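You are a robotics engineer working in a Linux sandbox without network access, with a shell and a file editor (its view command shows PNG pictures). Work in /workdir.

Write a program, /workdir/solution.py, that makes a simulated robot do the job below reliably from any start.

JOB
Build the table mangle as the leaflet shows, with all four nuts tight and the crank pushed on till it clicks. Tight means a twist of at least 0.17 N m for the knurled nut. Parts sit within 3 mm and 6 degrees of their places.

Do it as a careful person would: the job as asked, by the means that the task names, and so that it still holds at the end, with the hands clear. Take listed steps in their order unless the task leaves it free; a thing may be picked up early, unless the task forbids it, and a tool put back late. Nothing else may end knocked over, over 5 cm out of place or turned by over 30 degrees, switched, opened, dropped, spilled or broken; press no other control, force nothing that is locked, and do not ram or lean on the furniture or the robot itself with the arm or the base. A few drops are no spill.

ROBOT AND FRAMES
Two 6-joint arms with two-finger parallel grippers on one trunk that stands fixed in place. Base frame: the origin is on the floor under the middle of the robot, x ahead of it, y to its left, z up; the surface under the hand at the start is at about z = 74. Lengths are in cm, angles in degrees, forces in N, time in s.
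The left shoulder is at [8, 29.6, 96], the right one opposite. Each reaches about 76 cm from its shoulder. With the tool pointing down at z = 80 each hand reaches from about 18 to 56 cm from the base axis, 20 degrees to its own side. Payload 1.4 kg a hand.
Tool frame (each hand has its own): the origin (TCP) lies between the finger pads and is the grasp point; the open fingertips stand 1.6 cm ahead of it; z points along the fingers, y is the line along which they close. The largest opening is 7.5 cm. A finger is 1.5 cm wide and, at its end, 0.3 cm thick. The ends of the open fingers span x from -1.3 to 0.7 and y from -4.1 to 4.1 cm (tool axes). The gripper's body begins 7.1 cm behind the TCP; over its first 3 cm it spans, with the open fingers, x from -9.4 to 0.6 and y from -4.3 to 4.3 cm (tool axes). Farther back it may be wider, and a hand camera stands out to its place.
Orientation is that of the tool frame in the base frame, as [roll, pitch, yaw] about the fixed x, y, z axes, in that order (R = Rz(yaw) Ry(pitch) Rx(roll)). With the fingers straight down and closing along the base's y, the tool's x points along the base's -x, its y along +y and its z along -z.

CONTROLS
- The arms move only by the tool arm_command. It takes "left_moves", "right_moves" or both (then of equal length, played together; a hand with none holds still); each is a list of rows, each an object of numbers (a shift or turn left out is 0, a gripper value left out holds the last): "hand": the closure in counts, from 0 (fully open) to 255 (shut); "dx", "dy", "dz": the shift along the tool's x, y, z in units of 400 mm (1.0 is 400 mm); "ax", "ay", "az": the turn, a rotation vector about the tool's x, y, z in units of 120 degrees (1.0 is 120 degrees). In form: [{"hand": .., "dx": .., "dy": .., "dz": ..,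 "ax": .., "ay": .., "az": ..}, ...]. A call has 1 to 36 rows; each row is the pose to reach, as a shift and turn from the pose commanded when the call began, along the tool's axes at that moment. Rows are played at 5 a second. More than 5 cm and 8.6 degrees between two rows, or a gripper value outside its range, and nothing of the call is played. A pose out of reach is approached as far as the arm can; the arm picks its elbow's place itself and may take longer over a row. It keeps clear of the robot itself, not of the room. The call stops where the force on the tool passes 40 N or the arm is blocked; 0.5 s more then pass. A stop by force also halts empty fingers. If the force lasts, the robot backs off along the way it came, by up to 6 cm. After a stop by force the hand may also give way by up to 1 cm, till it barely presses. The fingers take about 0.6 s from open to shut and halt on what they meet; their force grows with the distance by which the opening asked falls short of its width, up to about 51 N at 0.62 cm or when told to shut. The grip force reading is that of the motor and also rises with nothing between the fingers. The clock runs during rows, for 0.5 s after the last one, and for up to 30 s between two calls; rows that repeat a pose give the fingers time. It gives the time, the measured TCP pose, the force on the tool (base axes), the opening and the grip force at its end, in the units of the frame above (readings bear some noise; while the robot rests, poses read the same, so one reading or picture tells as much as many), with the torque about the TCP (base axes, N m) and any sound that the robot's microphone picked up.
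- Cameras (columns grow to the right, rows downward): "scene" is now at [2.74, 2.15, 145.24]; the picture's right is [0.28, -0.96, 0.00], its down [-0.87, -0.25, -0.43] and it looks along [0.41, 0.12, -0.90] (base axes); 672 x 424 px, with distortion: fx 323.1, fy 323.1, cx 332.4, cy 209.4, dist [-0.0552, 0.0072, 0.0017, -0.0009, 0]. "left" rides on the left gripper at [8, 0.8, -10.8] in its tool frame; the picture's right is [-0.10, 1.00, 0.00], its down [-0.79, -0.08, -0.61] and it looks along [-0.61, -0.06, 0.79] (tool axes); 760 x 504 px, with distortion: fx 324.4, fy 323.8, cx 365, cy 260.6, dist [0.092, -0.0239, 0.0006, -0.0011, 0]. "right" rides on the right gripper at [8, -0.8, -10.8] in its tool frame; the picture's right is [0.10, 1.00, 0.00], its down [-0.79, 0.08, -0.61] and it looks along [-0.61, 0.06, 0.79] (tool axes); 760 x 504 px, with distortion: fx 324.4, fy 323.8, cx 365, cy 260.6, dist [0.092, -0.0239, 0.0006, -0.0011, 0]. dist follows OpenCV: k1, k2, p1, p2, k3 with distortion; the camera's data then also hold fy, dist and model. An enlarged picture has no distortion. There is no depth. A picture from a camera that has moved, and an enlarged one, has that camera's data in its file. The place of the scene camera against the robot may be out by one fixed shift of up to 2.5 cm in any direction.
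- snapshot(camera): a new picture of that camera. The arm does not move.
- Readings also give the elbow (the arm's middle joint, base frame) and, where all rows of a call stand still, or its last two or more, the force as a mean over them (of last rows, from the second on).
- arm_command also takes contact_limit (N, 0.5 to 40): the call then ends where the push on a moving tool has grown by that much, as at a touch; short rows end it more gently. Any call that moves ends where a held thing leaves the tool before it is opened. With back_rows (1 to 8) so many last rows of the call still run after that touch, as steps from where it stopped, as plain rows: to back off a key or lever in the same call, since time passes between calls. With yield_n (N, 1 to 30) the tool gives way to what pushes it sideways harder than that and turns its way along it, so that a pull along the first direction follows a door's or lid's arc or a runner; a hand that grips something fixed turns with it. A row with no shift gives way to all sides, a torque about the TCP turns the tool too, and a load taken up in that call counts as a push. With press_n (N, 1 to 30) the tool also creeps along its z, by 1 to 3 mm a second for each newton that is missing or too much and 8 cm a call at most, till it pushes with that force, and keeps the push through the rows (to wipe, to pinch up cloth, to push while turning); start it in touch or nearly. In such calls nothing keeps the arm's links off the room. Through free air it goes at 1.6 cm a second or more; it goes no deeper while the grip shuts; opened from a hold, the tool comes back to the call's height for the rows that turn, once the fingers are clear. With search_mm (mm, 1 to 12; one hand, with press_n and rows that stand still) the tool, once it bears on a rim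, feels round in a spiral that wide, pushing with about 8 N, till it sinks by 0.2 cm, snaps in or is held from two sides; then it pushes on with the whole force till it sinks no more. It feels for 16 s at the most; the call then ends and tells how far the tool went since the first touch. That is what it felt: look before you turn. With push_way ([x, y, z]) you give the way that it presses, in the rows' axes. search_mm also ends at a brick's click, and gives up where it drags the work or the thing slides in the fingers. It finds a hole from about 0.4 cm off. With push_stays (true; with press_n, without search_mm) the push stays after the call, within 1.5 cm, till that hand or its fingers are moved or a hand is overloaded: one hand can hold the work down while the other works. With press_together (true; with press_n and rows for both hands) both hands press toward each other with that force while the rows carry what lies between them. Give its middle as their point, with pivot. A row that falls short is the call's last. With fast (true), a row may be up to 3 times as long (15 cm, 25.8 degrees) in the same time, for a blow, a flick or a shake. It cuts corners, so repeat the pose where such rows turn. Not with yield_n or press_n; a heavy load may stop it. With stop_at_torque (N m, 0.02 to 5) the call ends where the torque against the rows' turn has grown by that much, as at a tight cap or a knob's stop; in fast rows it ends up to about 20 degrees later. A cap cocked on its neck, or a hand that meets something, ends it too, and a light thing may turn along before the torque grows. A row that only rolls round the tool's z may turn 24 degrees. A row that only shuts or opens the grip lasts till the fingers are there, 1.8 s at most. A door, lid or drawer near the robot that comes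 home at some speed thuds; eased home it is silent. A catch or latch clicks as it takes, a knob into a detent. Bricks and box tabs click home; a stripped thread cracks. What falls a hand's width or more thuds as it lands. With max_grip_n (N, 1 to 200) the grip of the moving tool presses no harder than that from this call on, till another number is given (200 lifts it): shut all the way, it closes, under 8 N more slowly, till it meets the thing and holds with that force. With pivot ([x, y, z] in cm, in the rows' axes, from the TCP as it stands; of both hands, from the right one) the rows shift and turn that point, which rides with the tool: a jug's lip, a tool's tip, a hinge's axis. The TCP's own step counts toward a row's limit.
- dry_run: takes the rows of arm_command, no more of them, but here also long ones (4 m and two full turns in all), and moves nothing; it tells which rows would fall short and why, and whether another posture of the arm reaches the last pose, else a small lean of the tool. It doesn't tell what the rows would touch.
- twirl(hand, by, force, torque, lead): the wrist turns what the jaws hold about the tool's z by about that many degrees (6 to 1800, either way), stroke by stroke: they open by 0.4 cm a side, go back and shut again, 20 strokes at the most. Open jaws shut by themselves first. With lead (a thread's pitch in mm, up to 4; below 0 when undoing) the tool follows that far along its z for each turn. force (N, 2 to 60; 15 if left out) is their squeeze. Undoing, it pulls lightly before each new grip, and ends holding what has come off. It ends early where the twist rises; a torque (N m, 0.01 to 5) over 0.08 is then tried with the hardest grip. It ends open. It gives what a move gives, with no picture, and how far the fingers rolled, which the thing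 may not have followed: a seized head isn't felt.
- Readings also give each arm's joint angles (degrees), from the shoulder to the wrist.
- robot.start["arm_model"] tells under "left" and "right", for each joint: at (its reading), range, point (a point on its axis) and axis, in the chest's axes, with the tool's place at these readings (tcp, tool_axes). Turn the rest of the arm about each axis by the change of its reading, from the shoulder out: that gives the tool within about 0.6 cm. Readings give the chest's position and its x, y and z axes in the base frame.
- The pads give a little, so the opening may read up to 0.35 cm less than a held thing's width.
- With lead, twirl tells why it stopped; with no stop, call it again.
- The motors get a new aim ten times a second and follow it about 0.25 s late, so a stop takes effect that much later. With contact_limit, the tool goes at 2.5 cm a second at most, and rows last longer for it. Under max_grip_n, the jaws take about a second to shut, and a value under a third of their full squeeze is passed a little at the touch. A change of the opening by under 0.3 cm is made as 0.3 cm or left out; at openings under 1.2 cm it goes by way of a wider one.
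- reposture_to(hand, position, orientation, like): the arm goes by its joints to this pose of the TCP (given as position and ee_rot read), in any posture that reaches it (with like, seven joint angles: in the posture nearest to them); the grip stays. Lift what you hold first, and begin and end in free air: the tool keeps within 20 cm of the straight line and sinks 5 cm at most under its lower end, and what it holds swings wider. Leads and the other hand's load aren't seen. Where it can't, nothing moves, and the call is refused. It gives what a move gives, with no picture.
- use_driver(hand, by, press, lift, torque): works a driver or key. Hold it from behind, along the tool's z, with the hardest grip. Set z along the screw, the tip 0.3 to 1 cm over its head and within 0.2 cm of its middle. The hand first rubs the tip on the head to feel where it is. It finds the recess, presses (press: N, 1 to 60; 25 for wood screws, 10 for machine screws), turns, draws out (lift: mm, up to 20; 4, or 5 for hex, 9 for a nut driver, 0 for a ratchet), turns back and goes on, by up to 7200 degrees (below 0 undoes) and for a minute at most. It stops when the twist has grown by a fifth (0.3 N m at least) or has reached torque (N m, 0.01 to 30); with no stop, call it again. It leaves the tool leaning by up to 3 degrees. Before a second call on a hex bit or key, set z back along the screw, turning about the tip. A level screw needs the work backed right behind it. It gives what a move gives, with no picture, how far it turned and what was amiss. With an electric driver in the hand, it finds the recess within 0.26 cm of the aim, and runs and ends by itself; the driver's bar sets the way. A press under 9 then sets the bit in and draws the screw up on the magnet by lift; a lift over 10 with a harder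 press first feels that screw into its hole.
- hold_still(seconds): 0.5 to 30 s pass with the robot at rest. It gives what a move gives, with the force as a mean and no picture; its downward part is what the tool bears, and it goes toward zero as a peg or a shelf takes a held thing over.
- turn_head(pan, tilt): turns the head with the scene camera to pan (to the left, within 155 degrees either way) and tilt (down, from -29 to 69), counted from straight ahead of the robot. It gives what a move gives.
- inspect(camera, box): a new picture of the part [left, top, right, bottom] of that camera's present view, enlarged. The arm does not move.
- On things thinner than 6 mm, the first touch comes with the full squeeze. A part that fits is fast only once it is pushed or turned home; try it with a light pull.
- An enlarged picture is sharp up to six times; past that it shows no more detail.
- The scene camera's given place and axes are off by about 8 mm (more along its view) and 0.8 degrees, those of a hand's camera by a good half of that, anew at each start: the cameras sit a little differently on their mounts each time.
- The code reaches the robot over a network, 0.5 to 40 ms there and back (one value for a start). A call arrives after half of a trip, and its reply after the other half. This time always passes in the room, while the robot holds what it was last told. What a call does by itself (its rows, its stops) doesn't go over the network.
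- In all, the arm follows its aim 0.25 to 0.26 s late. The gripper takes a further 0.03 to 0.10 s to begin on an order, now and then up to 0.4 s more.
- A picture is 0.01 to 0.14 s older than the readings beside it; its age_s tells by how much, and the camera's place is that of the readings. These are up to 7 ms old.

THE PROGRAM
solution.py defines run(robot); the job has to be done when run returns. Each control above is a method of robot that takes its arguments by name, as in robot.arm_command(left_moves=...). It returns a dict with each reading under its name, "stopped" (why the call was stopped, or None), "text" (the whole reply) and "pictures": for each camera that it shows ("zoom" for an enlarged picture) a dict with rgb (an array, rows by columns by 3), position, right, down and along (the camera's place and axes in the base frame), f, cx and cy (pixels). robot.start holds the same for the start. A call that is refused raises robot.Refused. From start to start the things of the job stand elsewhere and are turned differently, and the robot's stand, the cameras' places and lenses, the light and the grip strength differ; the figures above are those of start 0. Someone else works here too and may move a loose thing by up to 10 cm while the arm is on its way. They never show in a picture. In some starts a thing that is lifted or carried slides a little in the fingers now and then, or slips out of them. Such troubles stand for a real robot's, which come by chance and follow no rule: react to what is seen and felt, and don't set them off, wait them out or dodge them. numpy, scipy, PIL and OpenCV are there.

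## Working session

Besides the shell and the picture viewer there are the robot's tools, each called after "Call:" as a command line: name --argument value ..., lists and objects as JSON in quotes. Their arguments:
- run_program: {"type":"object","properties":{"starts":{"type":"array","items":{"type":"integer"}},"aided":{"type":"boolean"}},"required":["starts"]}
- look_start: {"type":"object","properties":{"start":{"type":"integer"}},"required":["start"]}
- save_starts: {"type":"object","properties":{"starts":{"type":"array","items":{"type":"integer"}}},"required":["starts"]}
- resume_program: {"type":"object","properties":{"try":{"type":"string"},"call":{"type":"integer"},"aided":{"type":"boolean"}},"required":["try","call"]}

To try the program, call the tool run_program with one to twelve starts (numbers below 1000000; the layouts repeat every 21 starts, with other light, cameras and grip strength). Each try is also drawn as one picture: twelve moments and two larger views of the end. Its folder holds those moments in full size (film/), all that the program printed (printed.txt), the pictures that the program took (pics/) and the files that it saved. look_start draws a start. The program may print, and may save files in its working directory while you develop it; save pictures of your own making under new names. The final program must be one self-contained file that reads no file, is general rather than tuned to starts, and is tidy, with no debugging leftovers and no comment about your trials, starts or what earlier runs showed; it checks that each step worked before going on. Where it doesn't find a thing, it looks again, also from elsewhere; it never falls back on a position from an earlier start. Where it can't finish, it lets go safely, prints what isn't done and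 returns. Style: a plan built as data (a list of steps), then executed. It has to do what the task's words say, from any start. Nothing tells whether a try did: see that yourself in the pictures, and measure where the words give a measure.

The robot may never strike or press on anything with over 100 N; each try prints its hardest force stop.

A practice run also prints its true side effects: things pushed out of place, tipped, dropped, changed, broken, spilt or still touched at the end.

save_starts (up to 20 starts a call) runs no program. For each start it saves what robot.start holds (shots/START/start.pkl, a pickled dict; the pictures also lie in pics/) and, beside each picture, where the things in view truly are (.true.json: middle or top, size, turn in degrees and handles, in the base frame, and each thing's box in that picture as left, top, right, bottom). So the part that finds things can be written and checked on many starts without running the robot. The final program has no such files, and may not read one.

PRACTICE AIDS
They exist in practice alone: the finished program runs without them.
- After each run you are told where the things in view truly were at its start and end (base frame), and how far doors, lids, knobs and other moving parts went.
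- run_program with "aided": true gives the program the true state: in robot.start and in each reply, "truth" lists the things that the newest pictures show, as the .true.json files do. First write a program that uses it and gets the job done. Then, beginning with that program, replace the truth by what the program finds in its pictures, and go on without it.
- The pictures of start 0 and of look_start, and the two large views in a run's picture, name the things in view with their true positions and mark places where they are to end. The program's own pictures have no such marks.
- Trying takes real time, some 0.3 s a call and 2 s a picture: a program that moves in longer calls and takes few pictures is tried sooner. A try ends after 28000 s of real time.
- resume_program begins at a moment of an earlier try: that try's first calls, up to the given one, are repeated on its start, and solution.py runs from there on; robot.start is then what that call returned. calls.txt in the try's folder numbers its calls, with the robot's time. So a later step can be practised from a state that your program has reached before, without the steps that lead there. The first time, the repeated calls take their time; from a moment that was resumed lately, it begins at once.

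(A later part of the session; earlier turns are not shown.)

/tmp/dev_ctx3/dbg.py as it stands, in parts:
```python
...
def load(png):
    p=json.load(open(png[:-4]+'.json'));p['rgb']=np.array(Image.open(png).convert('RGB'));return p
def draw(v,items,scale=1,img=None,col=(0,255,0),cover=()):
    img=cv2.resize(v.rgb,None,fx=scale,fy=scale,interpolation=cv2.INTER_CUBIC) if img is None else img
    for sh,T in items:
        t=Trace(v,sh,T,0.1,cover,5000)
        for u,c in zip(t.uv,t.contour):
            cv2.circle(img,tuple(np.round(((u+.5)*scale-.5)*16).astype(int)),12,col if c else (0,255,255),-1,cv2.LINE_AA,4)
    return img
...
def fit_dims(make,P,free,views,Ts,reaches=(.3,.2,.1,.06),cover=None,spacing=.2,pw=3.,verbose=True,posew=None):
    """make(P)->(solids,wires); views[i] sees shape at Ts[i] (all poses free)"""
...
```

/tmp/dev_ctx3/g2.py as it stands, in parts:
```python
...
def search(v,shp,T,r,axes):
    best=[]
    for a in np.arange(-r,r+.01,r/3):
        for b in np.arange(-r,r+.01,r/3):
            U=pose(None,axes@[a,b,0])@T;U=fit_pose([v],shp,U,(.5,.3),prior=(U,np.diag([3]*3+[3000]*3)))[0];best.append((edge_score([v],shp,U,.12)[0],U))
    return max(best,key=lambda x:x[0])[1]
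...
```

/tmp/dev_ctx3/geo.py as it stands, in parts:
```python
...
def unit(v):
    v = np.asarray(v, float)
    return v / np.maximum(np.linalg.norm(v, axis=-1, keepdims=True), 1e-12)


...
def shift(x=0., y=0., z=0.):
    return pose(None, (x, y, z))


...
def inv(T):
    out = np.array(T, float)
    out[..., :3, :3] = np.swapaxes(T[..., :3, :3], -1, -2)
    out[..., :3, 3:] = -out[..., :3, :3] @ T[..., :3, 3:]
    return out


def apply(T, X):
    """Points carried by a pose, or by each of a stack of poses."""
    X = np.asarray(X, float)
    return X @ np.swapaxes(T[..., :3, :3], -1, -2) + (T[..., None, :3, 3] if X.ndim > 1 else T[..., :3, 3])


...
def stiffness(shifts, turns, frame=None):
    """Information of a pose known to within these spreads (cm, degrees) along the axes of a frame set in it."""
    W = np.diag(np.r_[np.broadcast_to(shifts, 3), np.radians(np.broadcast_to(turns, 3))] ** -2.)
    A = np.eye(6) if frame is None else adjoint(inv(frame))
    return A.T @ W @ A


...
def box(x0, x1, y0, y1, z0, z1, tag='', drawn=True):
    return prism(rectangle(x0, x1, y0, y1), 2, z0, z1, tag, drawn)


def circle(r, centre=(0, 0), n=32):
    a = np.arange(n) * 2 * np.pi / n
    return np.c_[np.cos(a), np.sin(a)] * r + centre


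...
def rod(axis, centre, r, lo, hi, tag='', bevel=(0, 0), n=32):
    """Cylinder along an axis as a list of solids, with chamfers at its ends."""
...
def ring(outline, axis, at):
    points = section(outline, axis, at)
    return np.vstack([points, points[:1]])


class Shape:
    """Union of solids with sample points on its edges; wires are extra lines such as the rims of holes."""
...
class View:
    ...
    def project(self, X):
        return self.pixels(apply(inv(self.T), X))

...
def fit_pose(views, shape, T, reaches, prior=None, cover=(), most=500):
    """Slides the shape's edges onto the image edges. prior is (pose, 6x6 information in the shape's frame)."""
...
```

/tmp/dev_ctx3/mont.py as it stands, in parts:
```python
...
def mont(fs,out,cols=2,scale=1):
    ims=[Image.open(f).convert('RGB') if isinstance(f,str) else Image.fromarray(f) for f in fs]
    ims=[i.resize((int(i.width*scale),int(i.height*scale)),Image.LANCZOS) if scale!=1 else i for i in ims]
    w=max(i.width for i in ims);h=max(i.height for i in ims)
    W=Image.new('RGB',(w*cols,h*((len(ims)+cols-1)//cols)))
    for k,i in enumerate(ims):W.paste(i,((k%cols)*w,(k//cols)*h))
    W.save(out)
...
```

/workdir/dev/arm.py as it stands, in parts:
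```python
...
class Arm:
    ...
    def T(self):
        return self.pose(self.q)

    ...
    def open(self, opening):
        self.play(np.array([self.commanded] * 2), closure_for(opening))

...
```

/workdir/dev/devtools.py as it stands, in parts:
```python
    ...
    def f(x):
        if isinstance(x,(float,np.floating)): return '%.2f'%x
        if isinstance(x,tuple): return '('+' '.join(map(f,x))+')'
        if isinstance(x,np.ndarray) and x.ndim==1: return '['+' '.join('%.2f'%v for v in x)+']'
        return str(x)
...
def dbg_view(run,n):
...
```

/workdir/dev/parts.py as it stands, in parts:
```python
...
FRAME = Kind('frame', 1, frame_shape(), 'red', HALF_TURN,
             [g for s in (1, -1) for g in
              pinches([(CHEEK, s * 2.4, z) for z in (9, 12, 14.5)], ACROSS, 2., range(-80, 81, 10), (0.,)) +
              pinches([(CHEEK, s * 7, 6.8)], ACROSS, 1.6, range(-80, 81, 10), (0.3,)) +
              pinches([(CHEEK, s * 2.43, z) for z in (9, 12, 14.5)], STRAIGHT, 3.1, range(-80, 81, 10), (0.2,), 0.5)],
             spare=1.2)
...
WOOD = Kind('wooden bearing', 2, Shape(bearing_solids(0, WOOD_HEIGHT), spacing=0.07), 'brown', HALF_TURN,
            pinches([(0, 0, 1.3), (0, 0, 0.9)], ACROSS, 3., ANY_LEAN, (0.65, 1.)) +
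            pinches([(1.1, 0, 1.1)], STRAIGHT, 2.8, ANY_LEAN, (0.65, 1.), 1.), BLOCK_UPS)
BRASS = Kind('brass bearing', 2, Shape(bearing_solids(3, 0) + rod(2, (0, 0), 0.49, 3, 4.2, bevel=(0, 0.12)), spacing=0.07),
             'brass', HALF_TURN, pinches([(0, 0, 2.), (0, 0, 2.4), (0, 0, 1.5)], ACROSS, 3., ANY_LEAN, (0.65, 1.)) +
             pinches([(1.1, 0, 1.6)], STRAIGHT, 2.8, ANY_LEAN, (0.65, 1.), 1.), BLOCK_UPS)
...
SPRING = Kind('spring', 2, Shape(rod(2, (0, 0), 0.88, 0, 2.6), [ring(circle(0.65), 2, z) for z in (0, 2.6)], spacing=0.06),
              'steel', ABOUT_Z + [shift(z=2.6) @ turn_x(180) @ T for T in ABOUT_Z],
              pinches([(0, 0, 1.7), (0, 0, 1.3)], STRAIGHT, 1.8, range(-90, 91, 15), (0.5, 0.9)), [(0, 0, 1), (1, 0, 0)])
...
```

Call:
resume_program --try "023_start8" --call 128 --aided true

```text
start 8: the program ran to its end; ended at 715 s after 282 calls; force stops 0; side effects: mg spring0 is still touched; picture: runs/026_start8/film.png
truly, at the start (base frame, cm): mangle frame middle [45.2, 33.2, 84.7], turned -92.0 degrees; drip pan middle [35.7, 79.3, 75.0], turned -73.0 degrees; drive roller middle [42.4, 53.1, 77.4], turned 90.0 degrees; top roller middle [41.0, 61.8, 77.4], turned -90.0 degrees; wooden bearing middle [63.8, 18.1, 75.1], turned -170.0 degrees; brass bearing middle [41.4, -24.0, 76.1], turned 152.0 degrees; coil spring middle [45.2, 5.8, 75.3], turned 93.0 degrees; feed board middle [40.3, -2.7, 74.6], turned -90.0 degrees; wooden bearing middle [27.1, -18.4, 75.1], turned -32.0 degrees; brass bearing middle [59.1, -0.9, 76.1], turned -85.0 degrees; coil spring middle [21.8, 28.4, 75.3], turned -90.0 degrees; feed board middle [50.8, -2.1, 74.6], turned -95.0 degrees; top rail middle [29.1, 29.9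, 75.9], turned -87.0 degrees; knurled nut middle [55.0, -6.9, 74.8], turned 68.0 degrees; knurled nut middle [41.8, 14.7, 74.8], turned -166.0 degrees; knurled nut middle [22.5, 13.1, 74.8], turned 1.0 degrees
truly, at the end (base frame, cm): mangle frame middle [45.2, 33.2, 84.7], turned -92.0 degrees; drip pan middle [45.2, 33.2, 76.6], turned 88.0 degrees; drive roller middle [45.3, 34.7, 82.2], turned 178.0 degrees; top roller middle [45.2, 33.2, 87.1], turned -2.0 degrees; wooden bearing middle [44.7, 20.7, 80.7], turned 88.0 degrees; brass bearing middle [44.8, 20.7, 89.6], turned -91.0 degrees; coil spring middle [44.5, 20.8, 94.8], turned 156.0 degrees; feed board middle [40.3, -2.7, 74.6], turned -90.0 degrees; feed board middle [50.8, -2.1, 74.6], turned -95.0 degrees; top rail middle [29.1, 29.9, 75.9], turned -87.0 degrees; knurled nut middle [55.0, -6.9, 74.8], turned 68.0 degrees; knurled nut middle [41.8, 14.7, 74.8], turned -166.0 degrees; knurled nut middle [22.5, 13.1, 74.8], turned 1.0 degrees; knurled nut middle [33.2, -3.6, 75.7], turned 79.0 degrees; wide peg board middle [28.5, -2.0, 74.9], turned -90.0 degrees; roller cradle middle [41.0, 57.5, 74.8], turned -90.0 degrees
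```

```bash
cd /workdir/dev; ../L ' (refine|side|frame|held|confirm|lower|seat|gripped) ' | sed 's/sag .*//'
```

```text
c132 probe 16.50 [-12.46 -.01 16.56] [.40 -1.00 1.40]
c133 probe 16.10 [-12.52 -.05 16.23] [-.10 .30 .10]
c134 probe 15.70 [-12.53 -.07 15.83] [-.10 -.90 .30]
c135 probe 15.30 [-12.55 -.03 15.45] [-.30 .40 1.50]
c136 probe 14.90 [-12.51 -.02 15.01] [2.20 -.20 4.60]
c137 probe 14.50 [-12.54 -.05 14.91] [3.10 -1.00 9.80]
c138 legs wood 1 2.71 left leans 15.73 14.32 [26.63 -18.58 75.03] [44.47 45.75 87.77]
c152   ERR wood [-.01 -.24 -.26]
c152 align wood .23 [.11 .10 11.94 -.44 .15 .13] 
c154   ERR wood [.06 -.26 -.18]
c154 align wood .05 [.05 -.07 10.82 -.20 -.29 .34] 
c159   ERR wood [-.01 -.32 -.19]
c159 align wood .06 [.02 -.02 11.81 .26 -.22 .25] 
c161   ERR wood [.03 -.32 -.24]
c161 align wood .04 [-.02 -.12 11.06 .01 -.10 .12] 
c166   ERR wood [-.04 -.30 -.24]
c166 align wood .12 [-.06 .09 11.66 .15 -.09 .38] 
c168   ERR wood [-.05 -.33 -.24]
c168 align wood .08 [-.04 .01 11.06 -.03 .10 .15] 
c173   ERR wood [.01 -.36 -.28]
c173 align wood .03 [-.10 -.10 11.82 .23 .08 .15] 
c175   ERR wood [0 -.26 -.27]
c175 align wood .08 [-.10 -.09 11.23 .12 .02 .18] 
c183 fitted wood .60 [.08 -.04 .19 .84 -.01 -.05] #21
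c184   TRUE wood [12.41 .03 6.70] 0 tilt 0 [5.60 7.80]
c185 STATE 1 t=338 real=127
c185 legs wood 2 13.14 left leans 29.70 30 [62.74 18.39 75.04] [25.00 71.00 74.00]
c198 legs wood 1 .45 left leans 0 -.27 [25.00 71.00 75.10] [43.92 20.85 87.68]
c209   ERR wood [.04 -.21 -.19]
c209 align wood .16 [-.02 -.10 11.91 2.65 -.07 -.30] 
c211   ERR wood [.02 -.11 -.12]
c211 align wood .07 [-.02 .05 11.08 .23 .40 -.16] 
c215 REPLY arm_command {} t: 398.1 | left joints allow a turn about the tool's z of: [130.0, -110.0] | heard: thud
c219 fitted wood .67 [.02 -.14 .23 -1.91 -.60 .17] #32
c220   TRUE wood [-12.51 -.04 6.70] 0 tilt 0 [5.60 7.80]
c221 STATE 2 t=403 real=213
c221 legs drive roller 1 .16 left leans 5.05 5.15 [41.23 53.37 77.39] [44.06 33.40 81.96]
c231   ERR drive roller [-.01 .04 .01]
c231 align drive roller .53 [.27 .39 9.89 .46 -.78 .29] 
c234   ERR drive roller [.02 .06 .08]
c234 align drive roller .18 [.12 0 9.16 .44 -.87 .30] 
c237   ERR drive roller [.06 -.02 0]
c237 align drive roller .23 [-.04 -.07 9.00 .32 -.22 -.19] 
c240   ERR drive roller [0 -.01 -.01]
c240 align drive roller .04 [.01 -.06 8.99 .33 -.14 -.10] 
c251 fitted drive roller .73 [.14 -.08 -.04 -1.34 -.39 .16] #44
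c252   TRUE drive roller [1.50 -.05 8.20] 90 tilt 90 [5.40 11.00]
c253 STATE 3 t=449 real=282
c253 legs top roller 1 .07 left leans -.36 -.08 [39.72 62.12 77.40] [44.34 33.48 86.98]
c263   ERR top roller [.04 -.07 .04]
c263 align top roller .62 [.83 -.04 5.09 .78 -2.21 .58] 
c267   ERR top roller [.16 -.06 -.04]
c267 align top roller .99 [-.44 .02 4.11 .40 -1.28 -.03] 
c271   ERR top roller [.19 -.03 -.01]
c271 align top roller .15 [-.10 -.14 4.14 .20 .16 -.28] 
c274   ERR top roller [.04 -.11 -.02]
c274 align top roller .27 [-.26 -.02 4.13 .26 .04 -.22] 
c277   ERR top roller [-.01 -.11 -.07]
c277 align top roller .08 [-.01 -.11 4.28 .09 .02 -.11] 
c285 fitted top roller .69 [.08 .02 .04 -3.15 -.67 .19] #58
c286   TRUE top roller [0 0 13.10] -90 tilt 90 [10.50 15.80]
c287 STATE 4 t=495 real=353
c287 legs brass 1 7.82 left leans 45.90 44.46 [58.26 -.64 76.03] [44.67 45.92 88.66]
c298   ERR brass [.05 -.25 .06]
c298 align brass .41 [.08 -.06 3.96 .51 -.53 -.03] 
c300   ERR brass [-.01 -.29 .04]
c300 align brass .16 [-.06 -.13 3.04 .53 -.43 .15] 
c302   ERR brass [-.01 -.30 0]
c302 align brass .09 [-.08 -.13 3.00 .39 -.03 .21] 
c310 fitted brass .56 [.06 -.11 .11 -1.88 -.57 .01] #68
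c311   TRUE brass [12.51 -.06 15.60] -180 tilt 2 [13.50 17.80]
c312 STATE 5 t=533 real=409
c312 legs brass 2 10.14 right leans -.23 0 [40.91 -23.91 76.05] [32.00 -23.00 74.00]
c325 legs brass 1 3.85 left leans 30 29.26 [32.00 -23.00 76.10] [43.70 20.91 88.04]
c338   ERR brass [-.02 -.33 -.11]
c338 align brass .17 [-.06 -.39 3.79 -1.45 .22 -.05] 
c340   ERR brass [.04 -.37 -.08]
c340 align brass .09 [-.01 -.10 3.22 -.27 -.12 -.15] 
c348 fitted brass .59 [.01 .32 -.22 -.96 .26 1.01] #79
c349   TRUE brass [-12.51 -.04 15.60] -179.00 tilt 2 [13.50 17.80]
c349   TRUE brass [12.51 -.06 15.60] -180 tilt 2 [13.50 17.80]
c350 STATE 6 t=600 real=495
c350 legs spring 1 .88 left leans 12.41 14.95 [44.37 5.87 75.29] [44.35 45.92 90.32]
c353 TROUBLE the spring lies otherwise than it seemed
c353 legs spring 1 1.45 left leans -12.40 -15.14 [20.78 28.38 75.29] [44.35 45.92 90.32]
c365   ERR spring [-.21 .06 -.70]
c365 align spring .49 [-.01 -.31 2.21 -.40 1.17 .65] 
c367   ERR spring [-.21 .01 -.69]
c367 align spring .23 [.10 .15 1.61 .05 -.12 -.17] 
c369   ERR spring [-.23 0 -.61]
c369 align spring .06 [-.06 -.05 1.49 -.11 -.57 .04] 
c374   ERR spring [-.27 -.02 -.67]
c374 align spring .07 [-.21 -.04 2.33 -.32 -.85 .06] 
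c376   ERR spring [-.22 -.01 -.65]
c376 align spring .21 [-.16 -.04 1.75 -.05 -.75 .07] 
c378   ERR spring [-.19 -.04 -.50]
c378 align spring .10 [0 0 1.50 .25 -.93 -.09] 
c385 fitted spring .70 [-.11 .11 -.13 -2.81 .45 -3.52] #95
c386   TRUE coil spring [12.51 -.16 17.80] 26.00 tilt 3 [16.50 19.20]
c387 STATE 7 t=656 real=572
c387 legs spring 2 16.66 left leans -28.15 60 [44.15 5.66 74.88] [58.00 27.00 74.00]
c390 TROUBLE the spring lies otherwise than it seemed
c390 legs spring 1 1.20 left leans 7.23 14.59 [44.60 6.13 74.79] [44.05 20.96 90.24]
c400   ERR spring [.06 -.57 -.44]
c400 align spring 1.45 [.97 .18 2.41 .86 -16.65 -.14] 
c403   ERR spring [0 -.34 -.50]
c403 align spring .19 [-.14 -.02 1.50 .17 .79 .08] 
c405   ERR spring [.06 -.38 -.48]
c405 align spring .11 [.01 -.06 1.52 .06 .32 .05] 
c410   ERR spring [-.04 -.65 -.81]
c410 align spring .63 [.50 .03 2.19 -.56 -4.92 .14] 
c410 TROUBLE a straight move leaves the reach of the arm
c410 Traceback (most recent call last):
  File "solution.py", line 2232, in run
    try: f(robot)
         ~^^^^^^^
  File "solution.py", line 2286, in run
    do_steps(shop,robot,range(1,10))
    ~~~~~~~~^^^^^^^^^^^^^^^^^^^^^^^^
  File "solution.py", line 2265, in do_steps
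    try: r=shop.fit(PLAN[i]);break
           ~~~~~~~~^^^^^^^^^
  File "solution.py", line 2152, in fit
    self.insert(arm, step, place, release)
    ~~~~~~~~~~~^^^^^^^^^^^^^^^^^^^^^^^^^^^
  File "solution.py", line 2093, in insert
    self.align(arm, step, aim)
    ~~~~~~~~~~^^^^^^^^^^^^^^^^
  File "solution.py", line 2068, in align
    arm.reach(self.on_way(arm, step, place, length), .5)
    ~~~~~~~~~^^^^^^^^^^^^^^^^^^^^^^^^^^^^^^^^^^^^^^^^^^^^
  File "solution.py", line 982, in reach
    self.move([T @ inv(twist(self.sag))] * 2, step)
    ~~~~~~~~~^^^^^^^^^^^^^^^^^^^^^^^^^^^^^^^^^^^^^^
  File "solution.py", line 976, in move
    stopped = self.glide(goals, step, **options)
  File "solution.py", line 972, in glide
    raise Trouble('a straight move leaves the reach of the arm')
<run_path>.Trouble: a straight move leaves the reach of the arm

c410 END real=667
```

```bash
cd /workdir/dev; cat > q9.py <<'E'
from devtools import *
import dbg,glob
M={int(f[-7:-4]):pickle.load(open(f,'rb')) for f in glob.glob('../runs/026*/dbg/*.pkl')}
print([(n,M[n]['text'].split()[2][:3]) for n in sorted(M) if ' held ' in M[n]['text']])
def crop(n,kind,w=2.3):
    v=dbg_view(26,n);T=v.items[0];c=apply(T,kind.shape.centre);s=v.f/np.linalg.norm(apply(inv(v.T),c));k=240/(w*s)
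    im=cv2.resize((255*(v.rgb/255.)**.7).astype(np.uint8),None,fx=k,fy=k,interpolation=cv2.INTER_CUBIC);im=dbg.draw(v,[(kind.shape,T)],k,img=im)
    u=(v.project(c)*k).astype(int);im=np.pad(im,((240,240),(240,240),(0,0)));return im[u[1]:u[1]+480,u[0]:u[0]+480]
if __name__=='__main__': dbg.mont([crop(5,WOOD),crop(30,WOOD),crop(64,BRASS,2.8),crop(77,BRASS,2.8),crop(86,SPRING,1.8),crop(80,SPRING,1.8)],'../pics/m.png',3)
E
rm -f ../pics/m.png; python3 q9.py
```

```text
[(5, 'woo'), (7, 'woo'), (9, 'woo'), (11, 'woo'), (13, 'woo'), (15, 'woo'), (17, 'woo'), (19, 'woo'), (24, 'woo'), (28, 'woo'), (30, 'woo'), (36, 'dri'), (38, 'dri'), (40, 'dri'), (42, 'dri'), (48, 'top'), (50, 'top'), (52, 'top'), (54, 'top'), (56, 'top'), (62, 'bra'), (64, 'bra'), (66, 'bra'), (71, 'bra'), (75, 'bra'), (77, 'bra'), (83, 'spr'), (85, 'spr'), (87, 'spr'), (89, 'spr'), (91, 'spr'), (93, 'spr'), (99, 'spr'), (101, 'spr'), (103, 'spr'), (105, 'spr')]
```

View /workdir/pics/m.png

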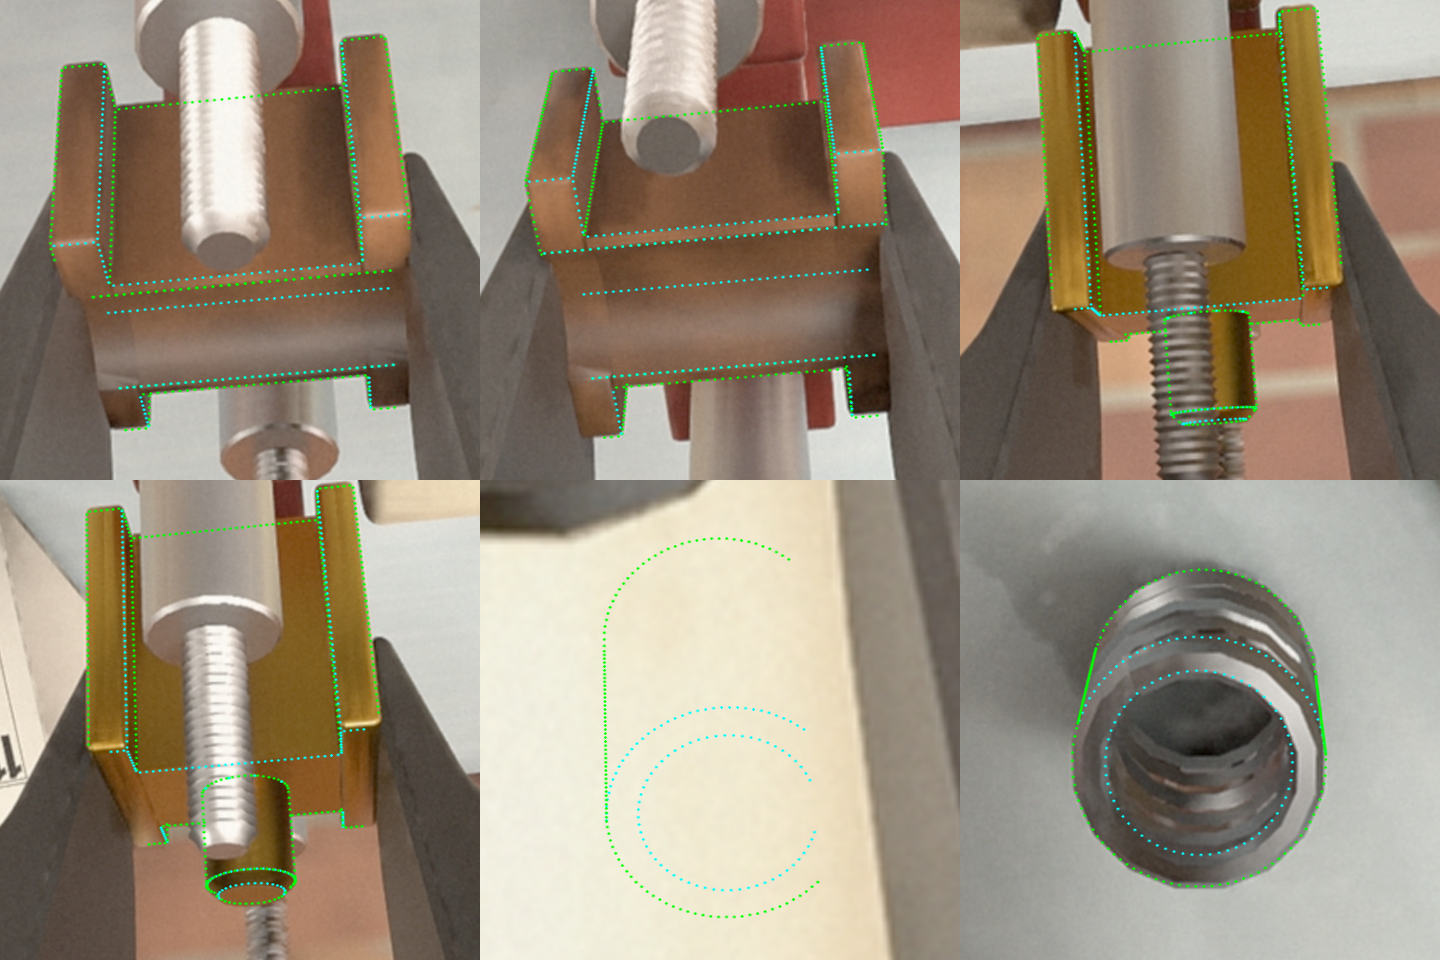

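```bash
cd /workdir/dev; cat > q10.py <<'E'
from devtools import *
import dbg,glob
M={int(f[-7:-4]):pickle.load(open(f,'rb')) for f in glob.glob('../runs/026*/dbg/*.pkl')}
near=Shape([s for s in FRAME.shape.solids if s.tag in('stud','spacer')],spacing=.04)
for n,kind in[(5,WOOD),(7,WOOD),(28,WOOD),(30,WOOD),(64,BRASS),(77,BRASS),(85,SPRING),(101,SPRING)]:
    v=dbg_view(26,n);T,F=v.items;w=dbg_view(26,n-1)
    G=fit_pose([v],near,F,(.15,.08,.05),(F,stiffness(1,.3,shift(*apply(inv(F),T[:3,3])))),[(kind.shape,T,.05)],2000)[0]
    U=fit_pose([v],kind.shape,T,(.15,.08,.05),(T,stiffness(2,5)),[(FRAME.shape,F,.05)],2000)[0]
    c=apply(T,kind.shape.centre);ray=unit(c-v.T[:3,3])
    print(n,kind.name,'f %.0f'%v.f,'dist %.1f'%np.linalg.norm(c-v.T[:3,3]),'near frame shift',apply(G@inv(F),c)-c,'along %.2f'%((apply(G@inv(F),c)-c)@ray),'part free %.2f'%((apply(U,kind.shape.centre)-c)@ray),'ray in frame',F[:3,:3].T@ray)
E
python3 q10.py; ../L | grep -E 'held wood|refine wood|frame' | head -24
```

```text
5 wooden bearing f 790 dist 13.8 near frame shift [-0.022  0.003  0.012] along -0.02 part free -0.01 ray in frame [-0.054 -0.742 -0.668]
7 wooden bearing f 794 dist 13.8 near frame shift [-0.013  0.002  0.007] along -0.01 part free 0.06 ray in frame [-0.057 -0.744 -0.666]
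28 wooden bearing f 783 dist 13.6 near frame shift [-0.006  0.002  0.007] along -0.01 part free -0.02 ray in frame [-0.064 -0.551 -0.832]
30 wooden bearing f 783 dist 13.5 near frame shift [-0.012  0.005  0.015] along -0.02 part free -0.01 ray in frame [-0.056 -0.516 -0.855]
64 brass bearing f 651 dist 13.0 near frame shift [-0.006 -0.002  0.001] along -0.01 part free 0.00 ray in frame [-0.058 -0.977 -0.203]
77 brass bearing f 682 dist 13.5 near frame shift [-0.01  -0.001  0.004] along -0.01 part free 0.01 ray in frame [-0.06  -0.894 -0.444]
85 spring f 914 dist 13.7 near frame shift [0.001 0.009 0.044] along -0.04 part free -0.10 ray in frame [-0.367  0.045 -0.929]
101 spring f 895 dist 13.9 near frame shift [-0.002  0.     0.001] along -0.00 part free -0.01 ray in frame [-0.06  -0.533 -0.844]
c130 frame .68 [-.10 .22 .01 .15 .04 .04] #1
c141 refine wood .73 [-.03 -.04 -.10] .26 #2
c143 refine wood .72 [-.04 .02 .12] .12 #3
c152 frame .73 [.21 -.10 -.03 -.30 -.14 .10] #4
c152 held wood .62 [-.08 -.02 .15 .13 .27 .02] #5
c154 frame .80 [.02 -.03 .02 -.10 0 .03] #6
c154 held wood .67 [-.10 -.02 .17 .10 .16 .03] #7
c159 frame .71 [.04 .03 .04 .06 -.01 .03] #8
c159 held wood .63 [-.09 -.02 .17 .06 .06 -.06] #9
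c161 frame .80 [-.03 .02 -.01 0 .03 .02] #10
c161 held wood .66 [-.08 -.03 .16 -.01 .22 -.01] #11
c166 frame .72 [-.06 -.06 .04 -.02 -.05 -.10] #12
c166 held wood .63 [-.10 -.03 .19 -.18 .05 -.23] #13
c168 frame .79 [-.05 .02 -.04 -.01 0 -.05] #14
c168 held wood .64 [-.10 -.04 .18 -.37 .11 -.28] #15
c173 frame .72 [-.01 .03 0 .04 -.02 -.06] #16
c173 held wood .61 [-.10 -.03 .18 -.31 .05 -.27] #17
c175 frame .80 [-.04 -.02 -.04 -.01 -.01 -.01] #18
c175 held wood .65 [-.09 -.04 .16 -.31 .10 -.35] #19
c182 frame .71 [.06 -.03 .05 -.09 -.01 -.02] #20
c187 refine wood .69 [.10 .01 -.12] .11 #22
c189 refine wood .67 [-.21 .07 .02] .36 #23
c195 held wood .64 [-.05 -.02 -.15 .33 .76 -.17] #24
c200 refine wood .65 [-.02 0 -.01] .43 #25
```

```bash
cd /workdir/dev; cat > q11.py <<'E'
from devtools import *
import dbg,glob,re,sys
def data(run,name):
    d=glob.glob('../runs/%03d*'%run)[0];L=open(d+'/log.txt').read().split('\n');out=[]
    for i,l in enumerate(L):
        if 'ERR '+name in l:
            h=L[i-1];n=int(h.split('#')[1]);e=np.array(re.search(r'\[(.*)\]',l)[1].split(),float)
            v=dbg_view(run,n);T,F=v.items;out.append((v,shift(*-F[:3,:3]@e)@T,F))
    return out
def block(P):
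    g=type('P',(),P);c=g.c
    def ch(y,z0,z1): return [(-y+c,z0),(y-c,z0),(y,z0+c),(y,z1-c),(y-c,z1),(-y+c,z1),(-y,z1-c),(-y,z0+c)]
    S=[box(-g.hi,g.hi,-g.cy,g.cy,g.z0,g.z1)]+[box(s*g.hi,s*g.hx,-g.fy,g.fy,g.z0,g.z1) for s in(1,-1)]
    if 'pr' in P: S+=rod(2,(0,0),g.pr,g.z1,g.pt,bevel=(0,.12))
    return S,[]
def spring(P):
    g=type('P',(),P);return rod(2,(0,0),g.r,g.z0,g.z1,bevel=(g.b,g.b)),[ring(circle(g.ri),2,z) for z in(g.z0+.1,g.z1-.1)]
def go(D,make,P,free):
    V=[d[0] for d in D];C=[[(FRAME.shape,d[2],.05)] for d in D]
    return dbg.fit_dims(make,P,free,V,[d[1] for d in D],(.15,.1,.06,.04),C,spacing=.04,pw=1.,posew=np.array([3e5]*3+[1e4]*3))
if __name__=='__main__':
    go(data(26,'wood'),block,dict(hx=1.5,hi=1.1,cy=.82,fy=1.4,z0=0,z1=2.2,c=0),'hx hi cy fy z0 z1'.split())
    go(data(26,'brass'),block,dict(hx=1.5,hi=1.1,cy=.82,fy=1.4,z0=0,z1=3,c=0,pr=.49,pt=4.2),'hx hi cy fy z0 z1 pr pt'.split())
    go(data(26,'spring'),spring,dict(r=.85,z0=0,z1=2.6,b=.06,ri=.62),'r z0 z1 ri'.split())
E
python3 q11.py
```

```text
hx=1.471(0.001) hi=1.052(0.000) cy=0.760(0.002) fy=1.305(0.002) z0=-0.019(0.002) z1=2.214(0.003)
hx=1.466(0.001) hi=1.098(0.001) cy=0.811(0.005) fy=1.289(0.006) z0=0.090(0.003) z1=3.073(0.002) pr=0.462(0.001) pt=4.269(0.002)
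r=0.858(0.001) z0=-0.016(0.004) z1=2.563(0.007) ri=0.620(0.316)
```

```bash
cd /workdir/dev; cat > q12.py <<'E'
from q11 import *
def crop(d,kind,w=2.1):
    v,T,F=d;T=fit_pose([v],kind.shape,T,(.1,.05),(T,stiffness(.001,5,shift(*kind.shape.centre))))[0] if 0 else T
    c=apply(T,kind.shape.centre);Y=apply(inv(v.T),c)
    # slide sideways so that the centre stays on its fitted ray
    U=v.items[0];c0=apply(U,kind.shape.centre);ray=unit(c0-v.T[:3,3]);T=shift(*ray*((c-c0)@ray))@U;print((c-c0)@ray,np.linalg.norm(np.cross(c-c0,ray)))
    s=v.f/np.linalg.norm(Y);k=340/(w*s)
    im=cv2.resize((255*(v.rgb/255.)**.7).astype(np.uint8),None,fx=k,fy=k,interpolation=cv2.INTER_CUBIC);im=dbg.draw(v,[(kind.shape,T),(FRAME.shape,F)],k,img=im)
    u=(v.project(c0)*k).astype(int);im=np.pad(im,((340,340),(340,340),(0,0)));return im[u[1]:u[1]+680,u[0]:u[0]+680]
dbg.mont([crop(data(26,'wood')[1],WOOD),crop(data(26,'brass')[4],BRASS,2.7)],'../pics/m.png',2)
E
rm -f ../pics/m.png; python3 q12.py
```

```text
-0.3098942145008011 0.08698031857226259
-0.36390695348013835 0.11167689648627514
```

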